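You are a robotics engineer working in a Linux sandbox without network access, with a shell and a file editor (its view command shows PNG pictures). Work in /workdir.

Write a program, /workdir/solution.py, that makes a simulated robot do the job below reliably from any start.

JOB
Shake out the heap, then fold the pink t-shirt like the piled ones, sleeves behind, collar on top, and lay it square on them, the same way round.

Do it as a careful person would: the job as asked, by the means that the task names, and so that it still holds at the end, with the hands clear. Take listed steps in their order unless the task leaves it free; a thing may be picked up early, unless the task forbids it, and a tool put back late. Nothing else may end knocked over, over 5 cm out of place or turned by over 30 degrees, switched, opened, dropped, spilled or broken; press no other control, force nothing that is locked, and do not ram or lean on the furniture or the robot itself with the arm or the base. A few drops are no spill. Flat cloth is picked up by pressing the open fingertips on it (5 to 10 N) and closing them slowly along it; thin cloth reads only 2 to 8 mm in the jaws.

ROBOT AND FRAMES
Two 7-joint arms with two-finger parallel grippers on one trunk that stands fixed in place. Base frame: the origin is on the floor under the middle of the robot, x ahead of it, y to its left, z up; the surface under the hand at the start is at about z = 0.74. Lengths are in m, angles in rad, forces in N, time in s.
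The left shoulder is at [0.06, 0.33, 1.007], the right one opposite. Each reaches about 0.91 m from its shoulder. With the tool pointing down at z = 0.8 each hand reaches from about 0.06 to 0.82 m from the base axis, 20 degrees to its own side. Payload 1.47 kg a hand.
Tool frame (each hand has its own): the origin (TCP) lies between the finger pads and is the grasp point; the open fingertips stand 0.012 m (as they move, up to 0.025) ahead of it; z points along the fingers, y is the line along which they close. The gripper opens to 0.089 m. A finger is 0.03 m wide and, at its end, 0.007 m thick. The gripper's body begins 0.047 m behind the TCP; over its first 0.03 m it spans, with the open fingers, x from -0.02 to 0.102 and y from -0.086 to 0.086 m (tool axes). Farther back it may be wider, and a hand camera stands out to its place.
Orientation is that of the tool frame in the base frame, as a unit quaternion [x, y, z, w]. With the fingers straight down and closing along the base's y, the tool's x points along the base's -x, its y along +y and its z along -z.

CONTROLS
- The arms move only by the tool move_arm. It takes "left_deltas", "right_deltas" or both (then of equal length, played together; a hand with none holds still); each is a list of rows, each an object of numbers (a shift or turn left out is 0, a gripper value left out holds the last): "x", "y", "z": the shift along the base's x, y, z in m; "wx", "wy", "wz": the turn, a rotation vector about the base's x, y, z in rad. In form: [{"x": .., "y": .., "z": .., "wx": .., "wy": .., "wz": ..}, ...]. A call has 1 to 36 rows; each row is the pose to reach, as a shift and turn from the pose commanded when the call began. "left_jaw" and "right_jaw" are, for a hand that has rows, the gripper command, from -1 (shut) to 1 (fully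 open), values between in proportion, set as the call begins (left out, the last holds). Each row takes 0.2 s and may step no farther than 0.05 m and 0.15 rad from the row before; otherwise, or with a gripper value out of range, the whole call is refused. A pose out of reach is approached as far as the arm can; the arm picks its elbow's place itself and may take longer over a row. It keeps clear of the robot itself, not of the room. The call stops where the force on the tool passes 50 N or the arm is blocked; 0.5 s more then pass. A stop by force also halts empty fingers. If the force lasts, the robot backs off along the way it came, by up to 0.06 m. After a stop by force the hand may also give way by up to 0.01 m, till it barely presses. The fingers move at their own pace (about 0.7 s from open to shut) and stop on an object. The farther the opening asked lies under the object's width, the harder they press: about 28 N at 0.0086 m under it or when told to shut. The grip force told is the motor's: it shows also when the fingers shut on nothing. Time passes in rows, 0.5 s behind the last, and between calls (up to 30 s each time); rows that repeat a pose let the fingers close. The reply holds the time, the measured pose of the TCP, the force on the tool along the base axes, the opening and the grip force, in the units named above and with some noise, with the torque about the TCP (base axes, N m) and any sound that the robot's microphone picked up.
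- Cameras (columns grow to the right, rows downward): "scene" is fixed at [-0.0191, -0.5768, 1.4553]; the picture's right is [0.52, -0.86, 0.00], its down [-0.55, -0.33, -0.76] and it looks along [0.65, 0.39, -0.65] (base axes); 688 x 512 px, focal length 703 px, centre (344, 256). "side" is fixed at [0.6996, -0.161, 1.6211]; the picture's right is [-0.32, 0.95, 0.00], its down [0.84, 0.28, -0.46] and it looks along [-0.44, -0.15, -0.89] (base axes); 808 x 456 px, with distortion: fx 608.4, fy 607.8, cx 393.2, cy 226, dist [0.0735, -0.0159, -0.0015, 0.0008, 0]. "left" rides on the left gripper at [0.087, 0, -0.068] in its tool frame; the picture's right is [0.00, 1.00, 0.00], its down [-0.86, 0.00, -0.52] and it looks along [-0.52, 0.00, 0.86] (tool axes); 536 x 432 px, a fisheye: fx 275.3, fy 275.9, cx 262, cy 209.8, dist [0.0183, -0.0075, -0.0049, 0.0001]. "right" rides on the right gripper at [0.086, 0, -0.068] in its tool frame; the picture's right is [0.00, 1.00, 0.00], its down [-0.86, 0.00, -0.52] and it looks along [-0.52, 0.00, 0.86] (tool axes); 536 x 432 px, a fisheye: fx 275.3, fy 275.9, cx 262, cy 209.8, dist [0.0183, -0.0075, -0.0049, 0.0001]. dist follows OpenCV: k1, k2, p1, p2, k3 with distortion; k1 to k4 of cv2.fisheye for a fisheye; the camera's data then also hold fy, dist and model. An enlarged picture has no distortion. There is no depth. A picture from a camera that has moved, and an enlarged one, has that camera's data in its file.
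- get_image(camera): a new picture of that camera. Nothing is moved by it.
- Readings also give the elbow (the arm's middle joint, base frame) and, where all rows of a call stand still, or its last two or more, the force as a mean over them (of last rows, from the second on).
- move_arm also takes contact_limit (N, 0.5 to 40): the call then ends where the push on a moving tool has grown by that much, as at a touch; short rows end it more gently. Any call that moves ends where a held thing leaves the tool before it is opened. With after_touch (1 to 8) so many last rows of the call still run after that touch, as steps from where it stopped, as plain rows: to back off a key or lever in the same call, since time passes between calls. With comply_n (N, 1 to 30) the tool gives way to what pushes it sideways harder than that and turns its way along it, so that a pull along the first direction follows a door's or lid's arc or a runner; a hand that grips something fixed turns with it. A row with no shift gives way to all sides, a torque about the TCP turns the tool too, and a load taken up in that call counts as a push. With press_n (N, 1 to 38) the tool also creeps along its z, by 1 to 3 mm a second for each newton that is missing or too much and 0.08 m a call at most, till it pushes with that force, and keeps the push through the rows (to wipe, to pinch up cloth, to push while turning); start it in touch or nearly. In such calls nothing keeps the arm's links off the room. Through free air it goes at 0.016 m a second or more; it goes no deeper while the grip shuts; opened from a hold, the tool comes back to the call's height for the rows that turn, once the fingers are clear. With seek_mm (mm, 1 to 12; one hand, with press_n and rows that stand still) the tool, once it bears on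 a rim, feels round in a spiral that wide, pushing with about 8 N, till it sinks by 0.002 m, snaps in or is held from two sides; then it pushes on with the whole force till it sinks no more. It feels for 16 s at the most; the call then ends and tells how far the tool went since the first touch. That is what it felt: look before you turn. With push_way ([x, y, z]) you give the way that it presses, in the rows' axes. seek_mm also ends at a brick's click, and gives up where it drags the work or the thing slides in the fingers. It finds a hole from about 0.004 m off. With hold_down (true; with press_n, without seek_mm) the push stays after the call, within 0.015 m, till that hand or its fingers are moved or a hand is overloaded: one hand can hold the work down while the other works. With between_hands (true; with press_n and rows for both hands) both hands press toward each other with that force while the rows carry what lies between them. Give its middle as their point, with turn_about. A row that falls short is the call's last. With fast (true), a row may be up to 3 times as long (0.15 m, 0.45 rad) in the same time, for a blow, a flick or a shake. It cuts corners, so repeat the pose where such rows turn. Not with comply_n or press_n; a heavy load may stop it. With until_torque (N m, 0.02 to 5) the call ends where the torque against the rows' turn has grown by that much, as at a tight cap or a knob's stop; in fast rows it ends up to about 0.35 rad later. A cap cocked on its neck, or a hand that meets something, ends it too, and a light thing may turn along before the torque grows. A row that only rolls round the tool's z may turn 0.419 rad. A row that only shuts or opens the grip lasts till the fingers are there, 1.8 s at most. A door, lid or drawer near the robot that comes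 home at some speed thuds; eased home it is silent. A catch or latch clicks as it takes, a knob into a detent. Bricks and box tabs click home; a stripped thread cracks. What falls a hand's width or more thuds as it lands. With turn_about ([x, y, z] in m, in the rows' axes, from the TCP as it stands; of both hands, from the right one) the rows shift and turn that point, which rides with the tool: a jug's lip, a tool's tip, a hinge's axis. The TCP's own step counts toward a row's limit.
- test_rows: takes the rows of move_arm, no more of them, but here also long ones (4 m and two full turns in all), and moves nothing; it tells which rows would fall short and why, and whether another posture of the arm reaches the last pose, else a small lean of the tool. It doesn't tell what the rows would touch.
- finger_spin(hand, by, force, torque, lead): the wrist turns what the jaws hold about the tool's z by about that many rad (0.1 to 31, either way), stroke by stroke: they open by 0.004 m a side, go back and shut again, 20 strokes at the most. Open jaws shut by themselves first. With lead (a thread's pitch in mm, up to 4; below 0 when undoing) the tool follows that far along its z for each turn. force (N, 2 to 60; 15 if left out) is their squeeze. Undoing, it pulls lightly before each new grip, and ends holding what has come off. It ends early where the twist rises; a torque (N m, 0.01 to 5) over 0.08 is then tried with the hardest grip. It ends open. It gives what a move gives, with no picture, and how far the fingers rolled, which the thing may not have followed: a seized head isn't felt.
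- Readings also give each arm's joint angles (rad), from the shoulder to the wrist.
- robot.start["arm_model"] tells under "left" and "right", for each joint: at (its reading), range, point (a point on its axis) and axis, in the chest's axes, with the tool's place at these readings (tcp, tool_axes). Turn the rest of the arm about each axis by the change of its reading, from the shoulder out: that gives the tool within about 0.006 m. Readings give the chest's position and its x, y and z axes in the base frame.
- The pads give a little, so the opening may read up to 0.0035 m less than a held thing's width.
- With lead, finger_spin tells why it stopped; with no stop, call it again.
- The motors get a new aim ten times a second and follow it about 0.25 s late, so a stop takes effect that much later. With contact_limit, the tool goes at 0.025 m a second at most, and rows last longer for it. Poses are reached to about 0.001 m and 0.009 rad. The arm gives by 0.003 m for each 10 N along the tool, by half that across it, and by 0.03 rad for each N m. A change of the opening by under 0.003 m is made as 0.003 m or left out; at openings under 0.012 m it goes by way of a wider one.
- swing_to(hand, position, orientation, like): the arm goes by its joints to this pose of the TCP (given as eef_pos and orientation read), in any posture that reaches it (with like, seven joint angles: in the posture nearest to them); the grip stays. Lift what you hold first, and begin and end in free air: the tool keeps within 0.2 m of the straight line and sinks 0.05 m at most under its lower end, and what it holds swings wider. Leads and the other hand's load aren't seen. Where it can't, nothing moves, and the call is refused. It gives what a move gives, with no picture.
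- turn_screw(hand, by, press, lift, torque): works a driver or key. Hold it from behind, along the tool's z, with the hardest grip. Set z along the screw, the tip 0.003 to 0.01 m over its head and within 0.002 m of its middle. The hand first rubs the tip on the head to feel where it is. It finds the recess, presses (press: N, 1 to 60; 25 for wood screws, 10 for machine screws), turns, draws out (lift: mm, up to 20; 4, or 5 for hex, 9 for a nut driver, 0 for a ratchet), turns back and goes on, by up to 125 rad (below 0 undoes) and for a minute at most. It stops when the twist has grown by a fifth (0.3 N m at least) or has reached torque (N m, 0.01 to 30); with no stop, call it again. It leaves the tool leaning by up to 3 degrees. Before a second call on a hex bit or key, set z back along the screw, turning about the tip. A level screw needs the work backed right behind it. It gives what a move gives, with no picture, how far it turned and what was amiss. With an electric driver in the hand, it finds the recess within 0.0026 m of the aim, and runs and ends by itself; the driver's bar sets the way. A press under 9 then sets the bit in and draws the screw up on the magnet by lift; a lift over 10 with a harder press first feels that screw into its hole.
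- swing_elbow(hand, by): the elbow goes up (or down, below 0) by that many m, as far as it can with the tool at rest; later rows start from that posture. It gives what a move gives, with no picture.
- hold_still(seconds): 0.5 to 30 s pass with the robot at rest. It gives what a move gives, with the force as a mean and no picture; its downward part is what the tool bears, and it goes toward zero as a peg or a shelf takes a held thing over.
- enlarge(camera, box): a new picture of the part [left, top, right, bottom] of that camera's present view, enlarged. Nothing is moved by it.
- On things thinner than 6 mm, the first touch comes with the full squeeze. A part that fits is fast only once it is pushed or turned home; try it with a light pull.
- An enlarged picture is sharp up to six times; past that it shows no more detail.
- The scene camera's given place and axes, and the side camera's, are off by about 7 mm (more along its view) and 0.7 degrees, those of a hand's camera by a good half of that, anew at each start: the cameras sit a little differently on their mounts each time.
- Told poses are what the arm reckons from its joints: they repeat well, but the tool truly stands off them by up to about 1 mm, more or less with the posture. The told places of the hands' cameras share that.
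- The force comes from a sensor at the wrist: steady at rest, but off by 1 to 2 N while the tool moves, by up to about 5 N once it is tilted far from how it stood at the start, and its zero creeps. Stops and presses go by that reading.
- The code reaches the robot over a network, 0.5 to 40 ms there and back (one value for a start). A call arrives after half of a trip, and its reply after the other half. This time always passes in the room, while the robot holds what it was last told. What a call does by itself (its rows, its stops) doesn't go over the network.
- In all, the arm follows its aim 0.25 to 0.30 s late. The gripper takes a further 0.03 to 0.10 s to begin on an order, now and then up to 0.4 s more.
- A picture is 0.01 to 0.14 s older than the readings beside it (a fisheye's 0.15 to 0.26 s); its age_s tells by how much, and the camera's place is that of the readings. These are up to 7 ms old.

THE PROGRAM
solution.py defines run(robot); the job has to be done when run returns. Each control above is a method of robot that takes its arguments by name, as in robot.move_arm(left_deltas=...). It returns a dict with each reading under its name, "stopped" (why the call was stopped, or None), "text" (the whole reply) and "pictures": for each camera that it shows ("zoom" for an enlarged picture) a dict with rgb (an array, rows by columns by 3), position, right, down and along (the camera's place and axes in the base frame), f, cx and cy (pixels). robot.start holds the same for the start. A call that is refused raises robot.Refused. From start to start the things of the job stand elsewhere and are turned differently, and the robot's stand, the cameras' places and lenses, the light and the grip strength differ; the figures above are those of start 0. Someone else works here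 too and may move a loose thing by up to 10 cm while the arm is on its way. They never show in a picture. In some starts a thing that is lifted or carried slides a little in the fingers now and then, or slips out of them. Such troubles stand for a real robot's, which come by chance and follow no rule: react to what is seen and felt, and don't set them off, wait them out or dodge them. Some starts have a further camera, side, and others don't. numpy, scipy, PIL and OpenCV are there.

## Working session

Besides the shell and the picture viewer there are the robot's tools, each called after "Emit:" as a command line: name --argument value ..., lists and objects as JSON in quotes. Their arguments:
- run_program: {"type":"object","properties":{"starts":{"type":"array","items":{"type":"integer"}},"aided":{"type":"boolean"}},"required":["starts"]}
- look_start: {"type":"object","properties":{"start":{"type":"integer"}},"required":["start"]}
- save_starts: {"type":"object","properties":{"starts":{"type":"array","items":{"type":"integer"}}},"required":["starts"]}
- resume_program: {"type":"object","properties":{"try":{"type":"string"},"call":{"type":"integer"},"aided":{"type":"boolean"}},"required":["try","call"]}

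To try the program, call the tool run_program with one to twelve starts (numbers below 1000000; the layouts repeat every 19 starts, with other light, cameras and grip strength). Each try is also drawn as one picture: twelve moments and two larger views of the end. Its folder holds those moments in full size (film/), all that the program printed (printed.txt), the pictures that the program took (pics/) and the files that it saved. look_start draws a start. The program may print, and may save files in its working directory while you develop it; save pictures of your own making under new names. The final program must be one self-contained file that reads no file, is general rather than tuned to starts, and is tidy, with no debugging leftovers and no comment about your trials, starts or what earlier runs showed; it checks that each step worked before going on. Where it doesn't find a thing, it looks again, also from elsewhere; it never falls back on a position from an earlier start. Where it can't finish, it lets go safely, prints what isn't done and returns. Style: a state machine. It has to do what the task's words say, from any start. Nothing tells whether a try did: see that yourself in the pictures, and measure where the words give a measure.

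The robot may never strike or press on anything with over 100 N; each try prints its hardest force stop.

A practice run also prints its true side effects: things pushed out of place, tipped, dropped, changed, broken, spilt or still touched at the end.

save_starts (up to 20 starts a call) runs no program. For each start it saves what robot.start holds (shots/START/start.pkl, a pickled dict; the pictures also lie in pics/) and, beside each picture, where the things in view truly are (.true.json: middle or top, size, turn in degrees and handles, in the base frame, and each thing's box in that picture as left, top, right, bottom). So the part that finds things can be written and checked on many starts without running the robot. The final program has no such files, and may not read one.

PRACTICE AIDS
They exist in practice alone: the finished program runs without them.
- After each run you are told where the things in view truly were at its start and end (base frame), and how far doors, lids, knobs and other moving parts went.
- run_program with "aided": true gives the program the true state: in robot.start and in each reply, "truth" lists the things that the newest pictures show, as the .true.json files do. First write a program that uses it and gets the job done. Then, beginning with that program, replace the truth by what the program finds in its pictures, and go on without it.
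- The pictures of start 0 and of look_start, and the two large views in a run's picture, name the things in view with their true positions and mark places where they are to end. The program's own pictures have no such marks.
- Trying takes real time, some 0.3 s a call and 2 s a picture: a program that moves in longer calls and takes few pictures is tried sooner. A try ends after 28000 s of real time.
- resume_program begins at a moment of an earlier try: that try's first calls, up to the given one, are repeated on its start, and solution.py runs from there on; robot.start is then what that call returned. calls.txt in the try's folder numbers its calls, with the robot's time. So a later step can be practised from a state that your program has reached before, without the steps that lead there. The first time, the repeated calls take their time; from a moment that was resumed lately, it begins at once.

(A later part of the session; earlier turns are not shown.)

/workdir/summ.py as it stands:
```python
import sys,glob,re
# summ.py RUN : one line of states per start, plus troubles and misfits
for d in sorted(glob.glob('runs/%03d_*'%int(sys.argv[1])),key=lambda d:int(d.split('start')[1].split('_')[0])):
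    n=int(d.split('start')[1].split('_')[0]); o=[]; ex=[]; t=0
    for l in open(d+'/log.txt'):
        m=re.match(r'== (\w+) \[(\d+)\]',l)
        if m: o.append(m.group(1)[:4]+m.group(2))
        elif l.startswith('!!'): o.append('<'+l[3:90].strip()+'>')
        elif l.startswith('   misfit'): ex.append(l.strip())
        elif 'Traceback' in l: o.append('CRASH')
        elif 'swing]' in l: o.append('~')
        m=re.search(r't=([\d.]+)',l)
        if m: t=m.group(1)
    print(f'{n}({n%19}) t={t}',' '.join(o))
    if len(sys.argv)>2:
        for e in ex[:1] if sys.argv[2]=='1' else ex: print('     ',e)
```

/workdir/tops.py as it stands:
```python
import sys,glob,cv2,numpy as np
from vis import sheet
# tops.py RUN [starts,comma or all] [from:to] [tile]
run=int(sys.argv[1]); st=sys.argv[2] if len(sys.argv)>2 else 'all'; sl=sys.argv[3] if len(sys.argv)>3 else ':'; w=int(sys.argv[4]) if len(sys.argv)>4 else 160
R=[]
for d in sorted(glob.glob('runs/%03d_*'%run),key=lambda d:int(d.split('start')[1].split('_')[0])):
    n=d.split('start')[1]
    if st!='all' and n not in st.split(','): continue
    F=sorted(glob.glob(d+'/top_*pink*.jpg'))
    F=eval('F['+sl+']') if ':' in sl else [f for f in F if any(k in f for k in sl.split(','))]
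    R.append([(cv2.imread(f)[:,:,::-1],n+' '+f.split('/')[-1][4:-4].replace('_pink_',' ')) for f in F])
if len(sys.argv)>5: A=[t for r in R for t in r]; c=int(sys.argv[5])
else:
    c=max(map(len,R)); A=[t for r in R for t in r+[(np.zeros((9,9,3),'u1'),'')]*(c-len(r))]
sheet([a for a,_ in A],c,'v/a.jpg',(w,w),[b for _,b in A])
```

```bash
cd /workdir; python summ.py 39 1
```

```text
12(12) t=12.3 surv0 <SURVEY: the arms block each other's way> surv8 <SURVEY: the arms block each other's way> surv16 <SURVEY: the arms block each other's way> surv24 <SURVEY: the arms block each other's way> <Not done: SURVEY failed too often. The pink t-shirt does not lie neatly on the pile.>
13(13) t=618.7 surv0 <SURVEY: the table's right edge is not seen> surv11 <SURVEY: the table's right edge is not seen> surv22 draw45 shak59 draw75 ~ ~ shak91 shak107 spre123 ~ fold141 fold154 ~ ~ fetc169 ~ ~ ~ ~ stac186 chec200 ~ ~ <The shirt is taken off the pile again: it does not fit the pile's edges.> draw205 retu219 <RETURN_PILE: stopped in row 32 (right hand): the force on the tool passed its limit at> retu233 ~ ~ retu248 ~ retu262 retu275 retu288 ~ retu302 retu315 ~ retu329 retu342 ~ retu356 retu369 ~ retu383 retu396 ~ retu410 <Not done: RETURN_PILE failed too often. The pink t-shirt does not lie neatly on the pil>
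      misfit [-0.004 -0.002 -0.003  0.036] (0.456,-0.276,-6,0.212x0.217) w [0.159 0.183 0.203 0.214 0.203] fill 0.82 crease 0.17 [ 0.093  0.052  0.094 -0.103  0.063 -0.022  0.037 -0.038]
14(14) t=471.3 surv0 ~ ~ draw19 shak33 ~ ~ shak51 shak67 draw83 ~ shak98 shak114 spre130 fold147 fold160 ~ ~ fold175 fold188 fetc201 stac204 chec218 <The shirt is taken off the pile again: it does not fit the pile's edges.> draw221 shak235 shak251 shak267 ~ <Not done: DRAW_OUT failed too often. The pink t-shirt does not lie neatly on the pile.>
      misfit [-0.005  0.002  0.002  0.029] (0.463,-0.242,-20,0.221x0.217) w [0.173 0.185 0.202 0.212 0.21 ] fill 0.83 crease 0.08 [ 0.089  0.049  0.082 -0.061  0.064 -0.007  0.029 -0.006]
15(15) t=355.2 surv0 <SURVEY: the table's right edge is not seen> surv11 draw28 ~ shak43 draw59 ~ shak74 shak90 spre106 fold123 fold136 fetc149 ~ ~ stac165 chec179 ~ ~ retu184 <RETURN_PILE: stopped in row 3 (right hand): the force on the tool passed its limit at 5> chec199 retu202 <RETURN_PILE: the fingers met something above the table> chec215 retu218 <RETURN_PILE: the fingers met something above the table> chec231 retu234 <STOP return_pile the fingers met something above the table> <The pink t-shirt lies folded on the pile.>
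      misfit [-0.009 -0.003 -0.001  0.003] (0.462,-0.247,-0,0.210x0.185) w [0.154 0.171 0.18  0.183 0.181] fill 0.89 crease 0.09 [ 0.066  0.021  0.08  -0.025  0.033  0.021  0.044 -0.014]
16(16) t=662.4 surv0 <SURVEY: the table's right edge is not seen> surv11 draw34 ~ shak49 spre65 ~ shak83 shak99 draw115 shak129 ~ ~ shak147 spre163 ~ ~ turn182 shak196 ~ ~ draw214 shak228 shak244 spre260 ~ ~ turn279 ~ spre294 fold311 ~ ~ ~ fold327 fetc340 ~ ~ ~ ~ ~ ~ <FETCH_PILE: swing_to was refused: -20.456435151867613 is not a number from -17.4533 to> fetc362 ~ ~ ~ ~ ~ <FETCH_PILE: swing_to was refused: it found no way there; nothing moved> ~ ~ <ASSESS: swing_to was refused: 19.811462830560373 is not a number from -17.4533 to 17.45> ~ ~ fetc384 ~ ~ ~ ~ stac397 ~ ~ ~ ~ ~ <STOP stack the arms block each other's way> <The pink t-shirt lies folded on the pile.>
17(17) t=12.5 surv0 <SURVEY: the arms block each other's way> surv8 <SURVEY: the arms block each other's way> surv16 <SURVEY: the arms block each other's way> surv24 <SURVEY: the arms block each other's way> <Not done: SURVEY failed too often. The pink t-shirt does not lie neatly on the pile.>
18(18) t=416.4 surv0 ~ ~ draw19 shak33 shak49 spre65 fold88 shak101 draw117 ~ ~ shak133 shak149 spre165 spre188 spre208 spre228 fold248 <FOLD_SIDE: the arms cannot follow any plan> fold253 ~ ~ <FOLD_SIDE: the way is not clear> fold263 <FOLD_SIDE: the way is not clear> fold271 <FOLD_SIDE: the arms cannot follow any plan> fold276 <STOP fold_side the arms cannot follow any plan> <The pink t-shirt lies folded on the pile.>
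95(0) t=330.4 surv0 <SURVEY: the arms block each other's way> surv8 draw25 shak39 draw55 ~ ~ ~ shak72 ~ shak89 spre105 ~ ~ fold124 ~ ~ fold139 ~ ~ ~ ~ shak156 draw172 shak186 <SHAKE_OUT: a hand holds no cloth> <Not done: DRAW_OUT failed too often. The pink t-shirt does not lie neatly on the pile.>
96(1) t=20.6 surv0 <SURVEY: the arms block each other's way> surv8 <SURVEY: the arms block each other's way> surv16 <SURVEY: the arms block each other's way> surv24 <SURVEY: the arms block each other's way> <Not done: SURVEY failed too often. The pink t-shirt does not lie neatly on the pile.>
98(3) t=613.0 surv0 ~ draw18 ~ shak33 ~ ~ shak51 spre67 ~ ~ ~ fold87 shak100 ~ ~ ~ draw119 ~ ~ ~ ~ shak137 ~ shak154 shak170 ~ draw187 ~ ~ ~ ~ shak205 shak221 spre237 ~ ~ ~ fold257 ~ ~ fold272 ~ ~ ~ ~ ~ fetc290 ~ ~ stac305 chec319 retu322 ~ ~ <RETURN_PILE: stopped in row 29 (right hand): the force on the tool passed its limit at> chec338 retu341 <RETURN_PILE: the fingers met something above the table> chec354 retu357 <RETURN_PILE: the fingers met something above the table> chec370 retu373 <RETURN_PILE: the fingers met something above the table> chec386 retu389 <STOP return_pile the fingers met something above the table> <The pink t-shirt lies folded on the pile.>
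      misfit [-0.003 -0.003 -0.005  0.012] (0.326,-0.253,-8,0.215x0.191) w [0.162 0.17  0.181 0.191 0.188] fill 0.84 crease 0.15 [ 0.105  0.055  0.088 -0.038  0.038  0.036  0.03  -0.01 ]
103(8) t=172.4 surv0 ~ ~ draw19 <DRAW_OUT: a hand holds no cloth> draw30 shak44 shak60 spre76 <ASSESS: no pink shirt is seen whole> <ASSESS: no pink shirt is seen whole> <ASSESS: no pink shirt is seen whole> <STOP assess no pink shirt is seen whole> <The pink t-shirt lies folded on the pile.>
106(11) t=19.5 surv0 ~ <SURVEY: the arms block each other's way> surv9 <SURVEY: the arms block each other's way> surv17 <SURVEY: the arms block each other's way> surv25 <SURVEY: the arms block each other's way> <Not done: SURVEY failed too often. The pink t-shirt does not lie neatly on the pile.>
```

```bash
cd /workdir && head -14 runs/039_start12/log.txt | cut -c1-250; echo; head -8 runs/039_start106/log.txt | cut -c1-250; echo; head -14 runs/039_start13/log.txt | cut -c1-200; echo; grep -A12 "== return_pile \[184" runs/039_start15/log.txt | cut -c1-250;  grep -A12 "== return_pile \[322" runs/039_start98/log.txt | cut -c1-250
```

```text
== survey [0] t=0.0
  [1 test] left hand would fall short: row 3 (row 3: the arm would meet the robot's body; short by 0.048 m and 1.71 rad; another posture of the arm reaches the last pose)
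  [2 test] left hand would fall short: row 3, 4, 5, 6 (row 3: the arm would meet the robot's body; short by 0.048 m and 1.71 rad; another posture of the arm reaches the last pose)
  [3 test] left hand would fall short: row 6 (row 6: the arm would meet the robot's body; short by 0.048 m and 1.71 rad; another posture of the arm reaches the last pose)
  [4 test] left hand would fall short: row 3, 4, 5, 6, 7 (row 3: the arm would meet the robot's body; short by 0.048 m and 1.71 rad; another posture of the arm reaches the last pose)
  [5 test] left hand would fall short: row 6, 7 (row 6: the arm would meet the robot's body; short by 0.048 m and 1.71 rad; another posture of the arm reaches the last pose)
  [6 test] left hand would fall short: row 3, 4 (row 3: the arm would meet the robot's body; short by 0.048 m and 1.71 rad; another posture of the arm reaches the last pose)
!! SURVEY: the arms block each other's way
  [7 t=2.0] l[ 0.389 -0.04   1.038] [ 0.   0.  -3.1] F[ 0. -0.  0.] g0.0889 | r[ 0.428 -0.477  1.019] [ 0.   0.  -3.1] F[ 0. -0.  0.] g0.0889 E [-0.26  1.3 ] 
  [8 t=2.7] l[ 0.389 -0.04   1.038] [ 0.   0.  -3.1] F[-0.  0. -0.] g0.0889 | r[ 0.428 -0.477  1.019] [ 0.   0.  -3.1] F[0. 0. 0.] g0.0889 E [-0.26  1.3 ] 
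== survey [8] t=2.7
  [9 test] left hand would fall short: row 3 (row 3: the arm would meet the robot's body; short by 0.048 m and 1.71 rad; another posture of the arm reaches the last pose)
  [10 test] left hand would fall short: row 3, 4, 5, 6 (row 3: the arm would meet the robot's body; short by 0.048 m and 1.71 rad; another posture of the arm reaches the last pose)
  [11 test] left hand would fall short: row 6 (row 6: the arm would meet the robot's body; short by 0.048 m and 1.71 rad; another posture of the arm reaches the last pose)

== survey [0] t=0.0
  [1 swing] right [-0.9  -0.93  0.5   2.58  0.4   1.45  2.51] [ 0.005  0.003 -0.004  0.    -0.003 -0.002  0.004] None
  [2 test] left hand would fall short: row 3 (row 3: the arm would meet the robot's body; short by 0.049 m and 1.745 rad; another posture of the arm reaches the last pose)
  [3 test] left hand would fall short: row 3, 4, 5, 6 (row 3: the arm would meet the robot's body; short by 0.049 m and 1.745 rad; another posture of the arm reaches the last pose)
  [4 test] left hand would fall short: row 6 (row 6: the arm would meet the robot's body; short by 0.049 m and 1.745 rad; another posture of the arm reaches the last pose)
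  [5 test] left hand would fall short: row 3, 4, 5, 6, 7 (row 3: the arm would meet the robot's body; short by 0.049 m and 1.745 rad; another posture of the arm reaches the last pose)
  [6 test] left hand would fall short: row 6, 7 (row 6: the arm would meet the robot's body; short by 0.049 m and 1.745 rad; another posture of the arm reaches the last pose)
  [7 test] left hand would fall short: row 3, 4 (row 3: the arm would meet the robot's body; short by 0.049 m and 1.745 rad; another posture of the arm reaches the last pose)

== survey [0] t=0.0
  [2 t=3.9] l[0.36 0.4  1.05] [-0. -0. -0.] F[-0.  0. -0.] g0.0888 | r[ 0.4   -0.386  1.2  ] [0.3 0.  0. ] F[ 0. -0. -0.] g0.0 E [-0.31  1.27] 
  [5 t=5.9] l[0.361 0.4   1.05 ] [-0. -0.  0.] F[ 0.  0. -0.] g0.0888 | r[ 0.399 -0.286  1.2  ] [0.3 0.  0. ] F[-0. -0. -0.] g0.0 E [-0.3   1.27] 
  [8 t=7.4] l[0.359 0.4   1.05 ] [0. 0. 0.] F[-0.  0. -0.] g0.0888 | r[ 0.4   -0.447  1.2  ] [ 0.3  0.  -0. ] F[ 0. -0. -0.] g0.0 E [-0.32  1.28] 
!! SURVEY: the table's right edge is not seen
  [10 t=9.1] l[0.359 0.4   1.05 ] [0. 0. 0.] F[-0.  0. -0.] g0.0888 | r[ 0.4   -0.447  1.2  ] [ 0.3  0.  -0. ] F[ 0. -0. -0.] g0.04 E [-0.32  1.28] 
  [11 t=9.9] l[0.359 0.4   1.05 ] [0. 0. 0.] F[-0.  0. -0.] g0.0888 | r[ 0.4   -0.447  1.2  ] [ 0.3  0.  -0. ] F[ 0. -0.  0.] g0.04 E [-0.32  1.28] 
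== survey [11] t=9.9
  [13 t=11.1] l[0.36  0.4   1.051] [-0. -0. -0.] F[ 0. -0. -0.] g0.0888 | r[ 0.4   -0.447  1.2  ] [ 0.3  0.  -0. ] F[ 0. -0. -0.] g0.0 E [-0.32  1.28] 
  [16 t=12.7] l[0.36  0.4   1.049] [ 0. -0.  0.] F[ 0. -0. -0.] g0.0888 | r[ 0.399 -0.347  1.2  ] [ 0.4 -0.   0. ] F[ 0. -0. -0.] g0.0 E [-0.3   1.27] 
  [19 t=14.2] l[0.36 0.4  1.05] [ 0.  0. -0.] F[ 0. -0. -0.] g0.0888 | r[ 0.401 -0.508  1.2  ] [0.4 0.  0. ] F[ 0. -0. -0.] g0.0 E [-0.32  1.29] 
!! SURVEY: the table's right edge is not seen
  [21 t=15.8] l[0.36  0.401 1.05 ] [ 0.  0. -0.] F[ 0. -0. -0.] g0.0888 | r[ 0.401 -0.508  1.2  ] [0.4 0.  0. ] F[ 0. -0. -0.] g0.04 E [-0.32  1.29] 
  [22 t=16.6] l[0.36  0.401 1.05 ] [ 0.  0. -0.] F[ 0. -0. -0.] g0.0888 | r[ 0.401 -0.508  1.2  ] [0.4 0.  0. ] F[ 0. -0. -0.] g0.04 E [-0.32  1.29] 

== return_pile [184] t=297.4
  [186 t=299.8] l[0.36  0.4   1.051] [ 0. -0.  0.] F[ 0. -1.  0.] g0.0254 | r[ 0.465 -0.116  0.861] [-0.  -0.3  1.6] F[ 1.  0. -0.] g0.0889 E [-0.27  1.28] 
  [188 t=301.0] r[ 0.465 -0.117  0.8  ] [ 0.  -0.3  1.6] F[ 1.  0. -0.] g0.0889 E [-0.26  1.27] 
  [189 t=304.6] r[ 0.465 -0.117  0.733] [ 0.  -0.3  1.6] F[1. 0. 0.] g0.0889 E [-0.24  1.25] stopped in row 8 (right hand): the force on the tool changed by as much as was asked; the 
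  [190 t=309.6] r[ 0.472 -0.363  0.748] [ 0.1 -0.3  1.7] F[-2. 10. 18.] g0.0909 E [-0.32  1.29] 
  [191 t=310.7] r[ 0.474 -0.383  0.748] [ 0.1 -0.3  1.8] F[-0.  1.  4.] g0.0909 E [-0.33  1.28] stopped in row 3 (right hand): the force on the tool passed its limit at 50 N (the reading
     > stops so far: 1, the hardest at 50 N
  [193 t=313.1] l[0.36 0.4  1.05] [-0. -0.  0.] F[ 0. -1.  0.] g0.0254 | r[ 0.498 -0.709  1.078] [0.2 0.  0. ] F[ 1.  0. -1.] g0.0889 E [-0.39  1.28] 
     > stops so far: 1, the hardest at 50 N
LOOK 16 [194] at [ 0.493 -0.528] area 0.033 hems [] front None None {'lies_open': 0.24, 'top_z': 0.849}
   misfit [ 0.024 -0.034 -0.285  0.28 ] (0.494,-0.529,-3,0.213x0.173) w [0.    0.161 0.17  0.17  0.167] fill 0.87 crease 0.00 [ 0.118 -0.243  0.116 -0.287  0.065 -0.245  0.077 -0.28 ]
!! RETURN_PILE: stopped in row 3 (right hand): the force on the tool passed its limit at 50 N (the readings are from after the stop); the commanded pose is now the measured one
  [195 t=314.8] l[0.36 0.4  1.05] [0. 0. 0.] F[ 0. -0.  0.] g0.0402 | r[ 0.498 -0.708  1.078] [ 0.2 -0.   0. ] F[ 1.  0. -0.] g0.0889 E [-0.39  1.28] 
== return_pile [322] t=535.3
  [324 t=538.4] l[0.36  0.401 1.05 ] [ 0.  0. -0.] F[-0. -1.  1.] g0.0243 | r[ 0.335 -0.12   0.86 ] [-0.  -0.3  1.5] F[-0. -0. -0.] g0.0887 E [-0.32  1.3 ] 
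  [326 t=540.5] r[ 0.335 -0.119  0.799] [-0.  -0.3  1.5] F[ 0. -0. -0.] g0.0887 E [-0.29  1.3 ] 
  [327 t=544.1] r[ 0.335 -0.119  0.732] [-0.  -0.3  1.5] F[-0. -1.  0.] g0.0887 E [-0.25  1.28] stopped in row 8 (right hand): the force on the tool changed by as much as was asked; the 
  [328 t=550.4] r[ 0.329 -0.426  0.748] [ 0.1 -0.3  1.7] F[ 0. -2.  4.] g0.0908 E [-0.37  1.3 ] stopped in row 29 (right hand): the force on the tool passed its limit at 50 N (the readin
     > stops so far: 1, the hardest at 50 N
  [329 swing] right [-0.01 -0.19 -0.31  2.94 -0.92  0.38 -1.18] [ 0.02  -0.007 -0.018  0.001 -0.005  0.006  0.005] None
  [330 swing] right [-0.3  -0.19 -0.    2.96 -0.81  0.34 -1.25] [ 0.076 -0.006 -0.08  -0.002 -0.023  0.015  0.016] None
  [332 t=555.1] l[0.36 0.4  1.05] [-0. -0. -0.] F[-0. -1.  1.] g0.0243 | r[ 0.295 -0.558  1.079] [0.2 0.  0. ] F[ 0. -0. -0.] g0.0887 E [-0.27  1.26] 
     > stops so far: 1, the hardest at 50 N
LOOK 25 [333] at [ 0.355 -0.545] area 0.036 hems [] front None None {'lies_open': 0.26, 'top_z': 0.821}
   misfit [ 0.04  -0.046 -0.29   0.293] (0.356,-0.545,0,0.216x0.189) w [0.    0.166 0.17  0.183 0.188] fill 0.86 crease 0.00 [ 0.142 -0.222  0.136 -0.316  0.076 -0.249  0.074 -0.295]
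!! RETURN_PILE: stopped in row 29 (right hand): the force on the tool passed its limit at 50 N (the readings are from after the stop); the commanded pose is now the measured one
```

```bash
cd /workdir && python tops.py 39 13,14,15,16,18,95,98,103 0:12 125
```

```text
(no output)
```

View /workdir/v/a.jpg

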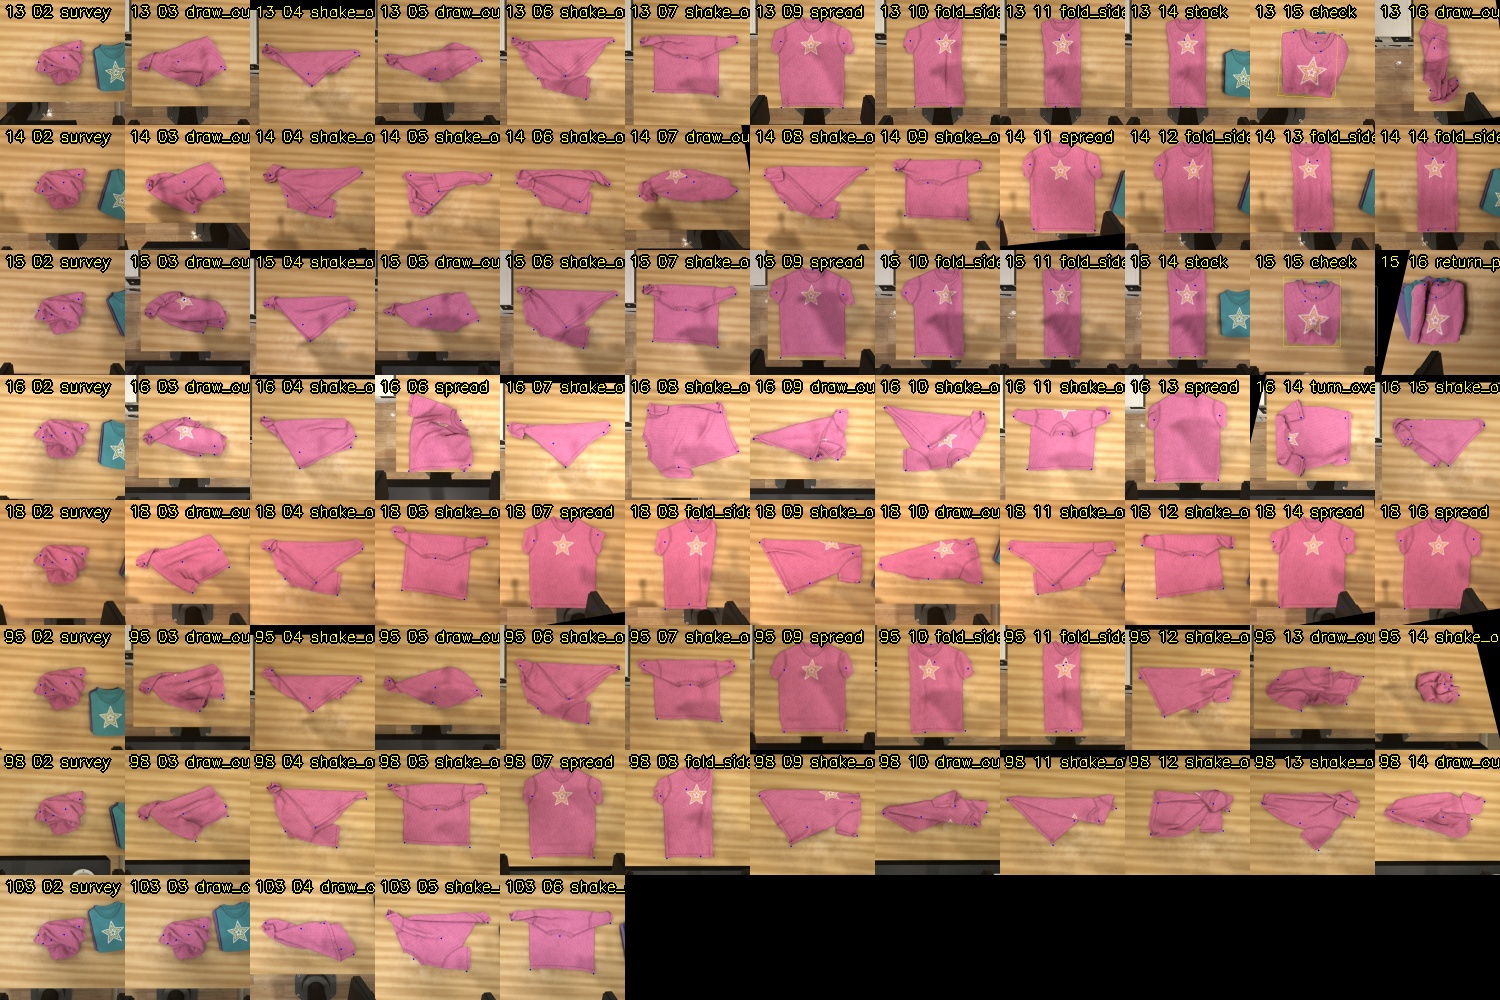

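```bash
cd /workdir && grep -A1 "^LOOK 8 \|^LOOK 7 " runs/039_start18/log.txt runs/039_start98/log.txt -h| cut -c1-220;  grep -A1 "^LOOK 11 " runs/039_start95/log.txt | cut -c1-220; echo; grep -A1 "^LOOK 1[0-4] " runs/039_start14/log.txt | cut -c1-200; echo;  sed -n '/== spread \[165/,$p' runs/039_start18/log.txt | grep -v "t=.*\] [lr]\[" | cut -c1-230 | head -40; echo; sed -n '/== spread \[76/,$p' runs/039_start103/log.txt | cut -c1-200 | sed -n 8,22p
```

```text
LOOK 7 [88] at [0.555 0.14 ] area 0.137 hems [] front (0.635,0.138,-6,0.000x0.000) 0.0 {'lies_open': 0.91, 'top_z': 0.769}
   sides [-0.145 -0.151 -0.178 -0.173 -0.169 -0.179 -0.185 -0.198  0.129  0.136  0.142  0.148  0.155  0.195  0.19   0.157]
--
LOOK 8 [101] at [0.555 0.152] area 0.102 hems [] front (0.633,0.109,-4,0.000x0.000) 0.0 {'lies_open': 0.67, 'top_z': 0.77}
   sides [-0.07  -0.071 -0.078 -0.082 -0.085 -0.088 -0.092 -0.092  0.135  0.14   0.143  0.15   0.154  0.198  0.193  0.158]
--
LOOK 7 [87] at [0.453 0.004] area 0.136 hems [(0.1, '(0.238,0.005,-0,0.000x0.292)')] front (0.532,0.006,0,0.000x0.000) 0.0 {'lies_open': 0.9, 'top_z': 0.772}
   sides [-0.149 -0.158 -0.16  -0.16  -0.158 -0.196 -0.189 -0.174  0.15   0.156  0.157  0.158  0.16   0.18   0.185  0.168]
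--
LOOK 8 [100] at [0.451 0.017] area 0.102 hems [] front (0.533,-0.026,2,0.000x0.000) 0.0 {'lies_open': 0.68, 'top_z': 0.771}
   sides [-0.068 -0.072 -0.072 -0.072 -0.072 -0.073 -0.076 -0.079  0.16   0.16   0.159  0.161  0.16   0.196  0.199  0.179]
LOOK 11 [156] at [0.472 0.019] area 0.076 hems [] front (0.562,0.006,2,0.000x0.000) 0.0 {'lies_open': 0.5, 'top_z': 0.772}
   sides [-0.072 -0.071 -0.068 -0.067 -0.068 -0.07  -0.074 -0.076  0.109  0.108  0.107  0.107  0.105  0.104  0.104  0.1  ]

LOOK 10 pile (0.469,-0.232,-18,0.216x0.177) ([0.473, -0.228, 0.771], -20.0)
  [135 t=222.0] l[0.464 0.29  0.833] [-0.   0.  -0.1] F[ 0.  0. -0.] g0.0345 | r[0.451 0.026 0.834] [-0. -0. -0.] F[-1.  0. -0.] g0.0348 E [-0.25  1.27] 
--
LOOK 11 [147] at [0.508 0.107] area 0.134 hems [(0.09, '(0.295,0.095,-0,0.000x0.291)')] front (0.589,0.115,1,0.000x0.000) 0.0 {'lies_open': 0.89, 'top_z': 0.769}
   sides [-0.157 -0.159 -0.159 -0.16  -0.162 -0.199 -0.19  -0.164  0.144  0.15   0.15   0.15   0.151  0.178  0.183  0.16 ]
--
LOOK 12 [160] at [0.504 0.122] area 0.105 hems [] front (0.588,0.094,3,0.000x0.000) 0.0 {'lies_open': 0.69, 'top_z': 0.77}
   sides [-0.087 -0.091 -0.092 -0.091 -0.091 -0.093 -0.094 -0.093  0.147  0.147  0.147  0.148  0.15   0.188  0.187  0.157]
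--
LOOK 13 [175] at [0.501 0.102] area 0.079 hems [] front (0.587,0.118,1,0.000x0.000) 0.0 {'lies_open': 0.53, 'top_z': 0.768}
   sides [-0.109 -0.11  -0.108 -0.108 -0.106 -0.106 -0.106 -0.106  0.077  0.079  0.079  0.078  0.075  0.077  0.082  0.082]
--
LOOK 14 [188] at [0.501 0.081] area 0.082 hems [] front (0.590,0.093,1,0.000x0.000) 0.0 {'lies_open': 0.56, 'top_z': 0.767}
   sides [-0.107 -0.109 -0.108 -0.107 -0.106 -0.105 -0.106 -0.106  0.084  0.085  0.084  0.084  0.083  0.082  0.085  0.083]

== spread [165] t=264.9
LOOK 13 pile (0.614,-0.347,-20,0.216x0.178) ([0.612, -0.348, 0.771], -21.0)
LOOK 14 [188] at [0.554 0.136] area 0.139 hems [(0.08, '(0.335,0.155,1,0.000x0.267)')] front (0.633,0.132,-6,0.000x0.000) 0.0 {'lies_open': 0.92, 'top_z': 0.768}
   sides [-0.146 -0.151 -0.17  -0.167 -0.162 -0.197 -0.196 -0.194  0.136  0.142  0.147  0.152  0.155  0.191  0.207  0.138]
== spread [188] t=294.0
LOOK 15 pile (0.614,-0.347,-20,0.217x0.177) ([0.612, -0.348, 0.771], -21.0)
LOOK 16 [208] at [0.56  0.119] area 0.139 hems [(0.09, '(0.344,0.142,1,0.000x0.269)')] front (0.638,0.114,-8,0.000x0.000) 0.0 {'lies_open': 0.91, 'top_z': 0.769}
   sides [-0.148 -0.149 -0.171 -0.168 -0.164 -0.2   -0.201 -0.194  0.133  0.14   0.145  0.15   0.155  0.184  0.209  0.147]
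== spread [208] t=327.8
LOOK 17 pile (0.614,-0.346,-21,0.216x0.178) ([0.612, -0.348, 0.771], -21.0)
LOOK 18 [228] at [0.557 0.12 ] area 0.138 hems [(0.08, '(0.333,0.142,-2,0.000x0.258)')] front (0.632,0.112,-10,0.000x0.000) 0.0 {'lies_open': 0.89, 'top_z': 0.765}
   sides [-0.149 -0.144 -0.161 -0.169 -0.167 -0.165 -0.198 -0.185  0.12   0.132  0.14   0.147  0.174  0.202  0.207  0.143]
== spread [228] t=360.9
LOOK 19 pile (0.614,-0.347,-20,0.217x0.178) ([0.612, -0.348, 0.771], -21.0)
LOOK 20 [248] at [0.563 0.135] area 0.123 hems [] front (0.637,0.120,-5,0.000x0.000) 0.0 {'lies_open': 0.84, 'top_z': 0.773}
   sides [-0.116 -0.12  -0.144 -0.154 -0.145 -0.15  -0.164 -0.148  0.121  0.133  0.141  0.147  0.154  0.195  0.203  0.143]
== fold_side [248] t=389.7
!! FOLD_SIDE: the arms cannot follow any plan
LOOK 21 [253] at [0.562 0.137] area 0.127 hems [] front (0.638,0.123,-2,0.000x0.000) 0.0 {'lies_open': 0.84, 'top_z': 0.773}
   sides [-0.119 -0.136 -0.143 -0.149 -0.141 -0.153 -0.168 -0.146  0.133  0.143  0.148  0.153  0.157  0.197  0.206  0.16 ]
== fold_side [253] t=393.4
  [256 swing] right [ 1.41  0.46 -0.16  1.97 -1.34  0.67  2.42] [-0.022  0.     0.023 -0.002 -0.004  0.007 -0.001] None
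  [257 swing] right [ 1.7   0.51 -0.5   1.98 -1.2   0.55  2.37] [-0.027 -0.007  0.029 -0.001 -0.018  0.008  0.007] None
!! FOLD_SIDE: the way is not clear
LOOK 22 [263] at [0.563 0.138] area 0.128 hems [] front (0.639,0.124,-2,0.000x0.000) 0.0 {'lies_open': 0.84, 'top_z': 0.773}
   sides [-0.119 -0.136 -0.143 -0.149 -0.142 -0.153 -0.168 -0.146  0.134  0.145  0.15   0.153  0.157  0.197  0.206  0.16 ]
== fold_side [263] t=404.6
!! FOLD_SIDE: the way is not clear
LOOK 23 [271] at [0.562 0.136] area 0.127 hems [] front (0.638,0.122,-3,0.000x0.000) 0.0 {'lies_open': 0.84, 'top_z': 0.773}
   sides [-0.118 -0.136 -0.144 -0.149 -0.141 -0.152 -0.168 -0.146  0.133  0.142  0.148  0.153  0.157  0.196  0.205  0.159]
== fold_side [271] t=413.0
!! FOLD_SIDE: the arms cannot follow any plan
LOOK 24 [276] at [0.562 0.137] area 0.127 hems [] front (0.639,0.123,-3,0.000x0.000) 0.0 {'lies_open': 0.84, 'top_z': 0.773}
   sides [-0.119 -0.136 -0.143 -0.149 -0.142 -0.153 -0.167 -0.146  0.133  0.143  0.149  0.153  0.157  0.197  0.206  0.16 ]
== fold_side [276] t=416.4
!! STOP fold_side the arms cannot follow any plan
!! The pink t-shirt lies folded on the pile.

  [86 t=127.3] l[0.728 0.143 1.244] [ 0.6 -0.3 -0.1] F[-0. -2. -1.] g0.004 | r[ 0.711 -0.126  1.245] [ 0.6  0.1 -0.1] F[1. 2. 1.] g0.0032 E [-0.28  1.26] 
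  [87 t=128.9] l[0.73  0.142 1.251] [ 0.6 -0.3 -0.1] F[-1. -1.  0.] g0.004 | r[ 0.713 -0.124  1.251] [ 0.6  0.1 -0.1] F[1. 2. 1.] g0.0032 E [-0.28  1.26] 
  [88 t=134.7] l[0.42  0.273 0.752] [-0. -0. -0.] F[ 1. -1. -0.] g0.0036 | r[0.42  0.006 0.752] [ 0.  0. -0.] F[ 1.  2. -0.] g0.0032 E [-0.23  1.26] 
  [89 t=135.9] l[0.419 0.274 0.752] [-0. -0. -0.] F[ 0.  0. -0.] g0.0276 | r[0.42  0.006 0.752] [-0.  0. -0.] F[ 1.  0. -0.] g0.0279 E [-0.23  1.26] 
  [90 t=137.0] l[0.42  0.273 0.84 ] [ 0. -0.  0.] F[0. 0. 0.] g0.0276 | r[0.421 0.007 0.84 ] [ 0. -0. -0.] F[1. 1. 0.] g0.0279 E [-0.26  1.28] 
  [92 t=139.0] l[0.36  0.399 1.05 ] [-0.  0. -0.] F[ 0. -0. -0.] g0.0276 | r[0.64 0.14 1.18] [0.6 0.3 0. ] F[0. 1. 1.] g0.0887 E [-0.21  1.24] 
  [95 t=140.7] l[0.36 0.4  1.05] [0. 0. 0.] F[ 0. -0.  0.] g0.0276 | r[0.608 0.153 1.24 ] [ 0.7  0.3 -0. ] F[-0.  1.  2.] g0.0887 E [-0.21  1.25] 
  [98 t=142.2] l[0.36 0.4  1.05] [-0. -0.  0.] F[ 0.  0. -0.] g0.0276 | r[0.613 0.154 1.24 ] [0.7 0.5 0. ] F[0. 1. 2.] g0.0887 E [-0.23  1.26] 
  [101 t=143.6] l[0.36  0.399 1.05 ] [ 0.  0. -0.] F[ 0. -0. -0.] g0.0276 | r[0.626 0.156 1.24 ] [ 0.7  0.4 -0. ] F[0. 1. 2.] g0.0887 E [-0.22  1.26] 
  [104 t=145.0] l[0.36 0.4  1.05] [0. 0. 0.] F[ 0. -0.  0.] g0.0276 | r[0.629 0.156 1.24 ] [0.7 0.5 0. ] F[0. 1. 2.] g0.0887 E [-0.22  1.25] 
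!! ASSESS: no pink shirt is seen whole
  [106 t=146.6] l[0.36 0.4  1.05] [-0. -0.  0.] F[ 0. -0.  0.] g0.0395 | r[0.629 0.156 1.24 ] [0.7 0.5 0. ] F[-0.  1.  2.] g0.0887 E [-0.22  1.25] 
  [107 t=147.4] l[0.36 0.4  1.05] [-0. -0.  0.] F[ 0. -0.  0.] g0.0395 | r[0.629 0.156 1.24 ] [0.7 0.5 0. ] F[0. 1. 2.] g0.0887 E [-0.22  1.25] 
  [109 t=148.8] l[0.36 0.4  1.05] [ 0.  0. -0.] F[ 0. -0.  0.] g0.0395 | r[0.641 0.14  1.18 ] [ 0.6  0.3 -0. ] F[0. 1. 1.] g0.0887 E [-0.21  1.24] 
  [112 t=150.2] l[0.36  0.399 1.05 ] [ 0. -0.  0.] F[ 0.  0. -0.] g0.0395 | r[0.609 0.152 1.24 ] [0.7 0.3 0. ] F[0. 1. 2.] g0.0887 E [-0.2   1.25] 
```

```bash
cd /workdir && cat > folds.py <<'EOF'
import sys,glob,re,numpy as np
np.set_printoptions(precision=0,suppress=True,linewidth=200)
for run in sys.argv[1:]:
  for d in sorted(glob.glob('runs/%03d_*'%int(run))):
    L=open(d+'/log.txt').read().split('\n'); prev=None; st=None; g=''
    for i,l in enumerate(L):
        if l.startswith('== '): st=l.split()[1]; g=''
        if st=='fold_side' and not g:
            m=re.findall(r' g(0\.00\d+)',l)
            if len(m)==2: g='/'.join(str(round(float(x)*1e4)) for x in m)
        m=re.match(r'LOOK \d+ \[(\d+)\].*front \((.*?),(.*?),(.*?),',l)
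        if m:
            p=np.array([float(m.group(2)),float(m.group(3))]); a=np.radians(float(m.group(4))); S=np.array(L[i+1].split('[')[1].strip(' ]').split(),float)*1e3
            if st=='fold_side' and prev is not None and g:
                dt=(p-prev[0])@[-np.sin(a),np.cos(a)]*1e3; ds=(p-prev[0])@[np.cos(a),np.sin(a)]*1e3
                print(d[5:].replace('_start',' '),m.group(1),'u',m.group(4),g,'star ds %.0f dt %.0f'%(ds,dt),'R',prev[1][[0,7]],'>',S[[0,3,7]],'L',prev[1][[8,15]],'>',S[[8,11,15]])
            prev=p,S
EOF
python folds.py 21 22 39
```

```text
022 78 75 u 2 40/40 star ds 3 dt -23 R [-154. -175.] > [-85. -88. -89.] L [158. 175.] > [158. 161. 181.]
022 78 86 u 1 32/48 star ds 1 dt 21 R [-85. -89.] > [-104.  -97.  -99.] L [158. 181.] > [ 99. 100. 105.]
022 79 75 u 2 32/36 star ds -1 dt -22 R [-157. -177.] > [-79. -80. -87.] L [152. 176.] > [159. 157. 176.]
022 79 86 u 0 59/40 star ds 1 dt 21 R [-79. -87.] > [-94. -96. -91.] L [159. 176.] > [89. 89. 93.]
022 80 61 u 94 36/32 star ds 3 dt -22 R [-140. -155.] > [-77. -75. -93.] L [153. 187.] > [171. 167. 189.]
022 80 72 u 91 59/40 star ds 1 dt 20 R [-77. -93.] > [-90. -89. -88.] L [171. 189.] > [94. 92. 95.]
022 81 61 u -75 28/60 star ds 2 dt -26 R [-153. -183.] > [-86. -90. -84.] L [147. 168.] > [159. 160. 172.]
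022 81 72 u -76 36/44 star ds -2 dt 20 R [-86. -84.] > [-100.  -99.  -91.] L [159. 172.] > [82. 82. 95.]
022 83 75 u -93 69/59 star ds -1 dt 19 R [-160. -202.] > [-165. -164. -201.] L [151. 174.] > [ 91.  92. 100.]
022 83 86 u -91 50/40 star ds 3 dt -24 R [-165. -201.] > [-79. -75. -86.] L [ 91. 100.] > [108. 108. 100.]
022 83 97 u -94 40/36 star ds -4 dt 23 R [-79. -86.] > [-89. -89. -86.] L [108. 100.] > [ 97.  96. 101.]
022 85 75 u -89 24/68 star ds 5 dt 26 R [-142. -166.] > [-152. -158. -169.] L [145. 180.] > [78. 79. 85.]
022 85 86 u -86 52/36 star ds -1 dt -27 R [-152. -169.] > [-90. -86. -91.] L [78. 85.] > [109. 106.  97.]
022 85 97 u -87 52/44 star ds 0 dt 24 R [-90. -91.] > [-100. -101.  -91.] L [109.  97.] > [88. 93. 96.]
039 13 154 u 4 40/32 star ds 0 dt -27 R [-149. -171.] > [-75. -70. -83.] L [145. 165.] > [161. 157. 172.]
039 13 169 u 0 60/64 star ds -3 dt 15 R [-75. -83.] > [-86. -86. -83.] L [161. 172.] > [ 86.  89. 100.]
039 14 160 u 3 64/43 star ds -2 dt -21 R [-157. -164.] > [-87. -91. -93.] L [144. 160.] > [147. 148. 157.]
039 14 175 u 1 72/32 star ds -1 dt 24 R [-87. -93.] > [-109. -108. -106.] L [147. 157.] > [77. 78. 82.]
039 14 188 u 1 49/49 star ds 3 dt -25 R [-109. -106.] > [-107. -107. -106.] L [77. 82.] > [84. 84. 83.]
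039 14 201 u 1 43/43 star ds -3 dt -25 R [-107. -106.] > [-102.  -96. -102.] L [84. 83.] > [87. 87. 85.]
039 15 136 u 2 51/47 star ds -2 dt -31 R [-156. -166.] > [-78. -77. -80.] L [150. 173.] > [156. 155. 179.]
039 15 149 u -0 59/43 star ds -1 dt 18 R [-78. -80.] > [-93. -87. -88.] L [156. 179.] > [84. 84. 92.]
039 16 327 u 1 41/48 star ds 0 dt 26 R [-148. -184.] > [-156. -158. -187.] L [151. 171.] > [76. 78. 85.]
039 16 340 u 4 56/69 star ds -1 dt -24 R [-156. -187.] > [-93. -92. -95.] L [76. 85.] > [95. 96. 91.]
039 18 101 u -4 32/32 star ds 0 dt -29 R [-145. -198.] > [-70. -82. -92.] L [129. 157.] > [135. 150. 158.]
039 95 139 u 0 39/68 star ds 4 dt 24 R [-149. -168.] > [-160. -158. -173.] L [152. 161.] > [89. 89. 97.]
039 95 156 u 2 52/36 star ds 3 dt -26 R [-160. -173.] > [-72. -67. -76.] L [89. 97.] > [109. 107. 100.]
039 98 100 u 2 36/36 star ds -0 dt -32 R [-149. -174.] > [-68. -72. -79.] L [150. 168.] > [160. 161. 179.]
039 98 272 u -4 36/40 star ds -1 dt 27 R [-152. -169.] > [-160. -158. -172.] L [151. 166.] > [86. 86. 92.]
039 98 290 u -2 72/40 star ds -0 dt -23 R [-160. -172.] > [-82. -78. -85.] L [86. 92.] > [104. 101.  96.]
```

```bash
cd /workdir && sed -n '/== fold_side \[87/,/LOOK/p' runs/039_start98/log.txt | cut -c1-200; sed -n '/== fold_side/,/LOOK/p' runs/022_start79/log.txt | cut -c1-200 | head -13
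```

```text
== fold_side [87] t=142.8
  [89 t=146.5] l[ 0.259 -0.076  0.833] [-0.  0.  0.] F[ 0. -0.  0.] g0.0348 | r[ 0.639 -0.076  0.832] [ 0.  0. -0.] F[ 0. -1. -1.] g0.0352 E [-0.29  1.21] 
  [91 t=147.8] l[ 0.26  -0.077  0.753] [ 0. -0.  0.] F[-0. -0.  0.] g0.0348 | r[ 0.64  -0.074  0.754] [0. 0. 0.] F[ 0. -0.  0.] g0.0352 E [-0.27  1.18] 
  [92 t=149.4] l[ 0.261 -0.078  0.742] [ 0. -0.  0.] F[-0.  1.  7.] g0.0352 | r[ 0.641 -0.073  0.742] [0. 0. 0.] F[-2. -1.  6.] g0.0355 E [-0.27  1.17] 
  [93 t=151.6] l[ 0.262 -0.078  0.742] [ 0. -0.  0.] F[0. 1. 7.] g0.0036 | r[ 0.641 -0.072  0.742] [0. 0. 0.] F[-1. -1.  8.] g0.0036 E [-0.27  1.17] 
  [94 t=153.6] l[0.258 0.044 0.902] [-0.  0.  0.] F[ 1. -0. -0.] g0.0036 | r[0.637 0.041 0.899] [0. 0. 0.] F[ 0. -0. -1.] g0.0036 E [-0.22  1.17] 
  [95 t=156.8] l[ 0.259 -0.092  0.752] [0.  0.4 0. ] F[-0. -0.  0.] g0.0036 | r[ 0.638 -0.09   0.751] [0.  0.4 0. ] F[-0. -0. -1.] g0.0032 E [-0.35  1.18] 
  [96 t=158.6] l[ 0.26  -0.092  0.752] [0.  0.4 0. ] F[-0. -0.  0.] g0.0249 | r[ 0.639 -0.09   0.752] [0.  0.4 0. ] F[-0. -0. -1.] g0.0253 E [-0.35  1.18] 
  [97 t=159.7] l[ 0.259 -0.112  0.84 ] [-0.1  0.1 -0. ] F[ 0. -0.  0.] g0.0249 | r[ 0.638 -0.111  0.84 ] [0.  0.4 0. ] F[-0. -1. -0.] g0.0253 E [-0.36  1.22] 
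  [99 t=162.2] l[0.36 0.4  1.05] [-0.  0.  0.] F[-0. -0.  0.] g0.0249 | r[0.403 0.004 1.18 ] [ 0.2  0.  -0. ] F[ 0. -1. -1.] g0.0887 E [-0.29  1.3 ] 
LOOK 8 [100] at [0.451 0.017] area 0.102 hems [] front (0.533,-0.026,2,0.000x0.000) 0.0 {'lies_open': 0.68, 'top_z': 0.771}
== fold_side [64] t=120.2
  [65 t=124.3] l[ 0.257 -0.082  0.833] [ 0. -0. -0.] F[0. 0. 0.] g0.0347 | r[ 0.641 -0.082  0.834] [-0.  0. -0.] F[0. 0. 0.] g0.0353 
  [67 t=126.3] l[ 0.257 -0.082  0.753] [-0. -0. -0.] F[-0.  0.  0.] g0.0347 | r[ 0.642 -0.086  0.753] [-0.  0. -0.] F[-0.  0.  0.] g0.0353 
  [68 t=127.9] l[ 0.257 -0.082  0.742] [-0. -0. -0.] F[-1.  2.  8.] g0.0353 | r[ 0.644 -0.085  0.743] [ 0.  0. -0.] F[-1. -1.  7.] g0.0356 
  [69 t=129.9] l[ 0.258 -0.083  0.742] [-0. -0. -0.] F[0. 0. 7.] g0.0032 | r[ 0.645 -0.084  0.744] [ 0.  0. -0.] F[0. 1. 7.] g0.0036 
  [70 t=131.9] l[0.256 0.039 0.902] [ 0.  0. -0.] F[ 0. -0. -0.] g0.0032 | r[0.641 0.032 0.899] [ 0.  0. -0.] F[-0. -0.  0.] g0.0036 
  [71 t=134.4] l[ 0.258 -0.097  0.751] [ 0.   0.3 -0. ] F[0. 0. 0.] g0.0032 | r[ 0.642 -0.099  0.753] [ 0.1  0.4 -0. ] F[-0. -0.  0.] g0.0036 
  [72 t=135.4] l[ 0.257 -0.097  0.751] [-0.   0.3 -0. ] F[-0. -0. -0.] g0.0252 | r[ 0.641 -0.099  0.752] [ 0.1  0.4 -0. ] F[-0. -0.  0.] g0.0252 
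  [73 t=137.4] l[ 0.257 -0.117  0.84 ] [ 0.2  0.1 -0. ] F[0. 0. 0.] g0.0252 | r[ 0.642 -0.119  0.839] [ 0.1  0.4 -0. ] F[-0.  0.  0.] g0.0256 
  [74 t=139.8] l[0.36 0.4  1.05] [0. 0. 0.] F[0. 0. 0.] g0.0252 | r[ 0.402 -0.004  1.18 ] [0.2 0.  0. ] F[0. 0. 0.] g0.0887 
LOOK 7 [75] at [0.446 0.013] area 0.104 hems [] front (0.534,-0.025,2,0.000x0.000) 0.02 {'lies_open': 0.69, 'top_z': 0.77}
== fold_side [75] t=139.8
  [76 t=143.5] l[0.625 0.063 0.835] [-0. -0.  0.] F[-0.  0. -0.] g0.0353 | r[0.25  0.059 0.833] [-0. -0.  0.] F[ 0. -0.  0.] g0.0356 
```

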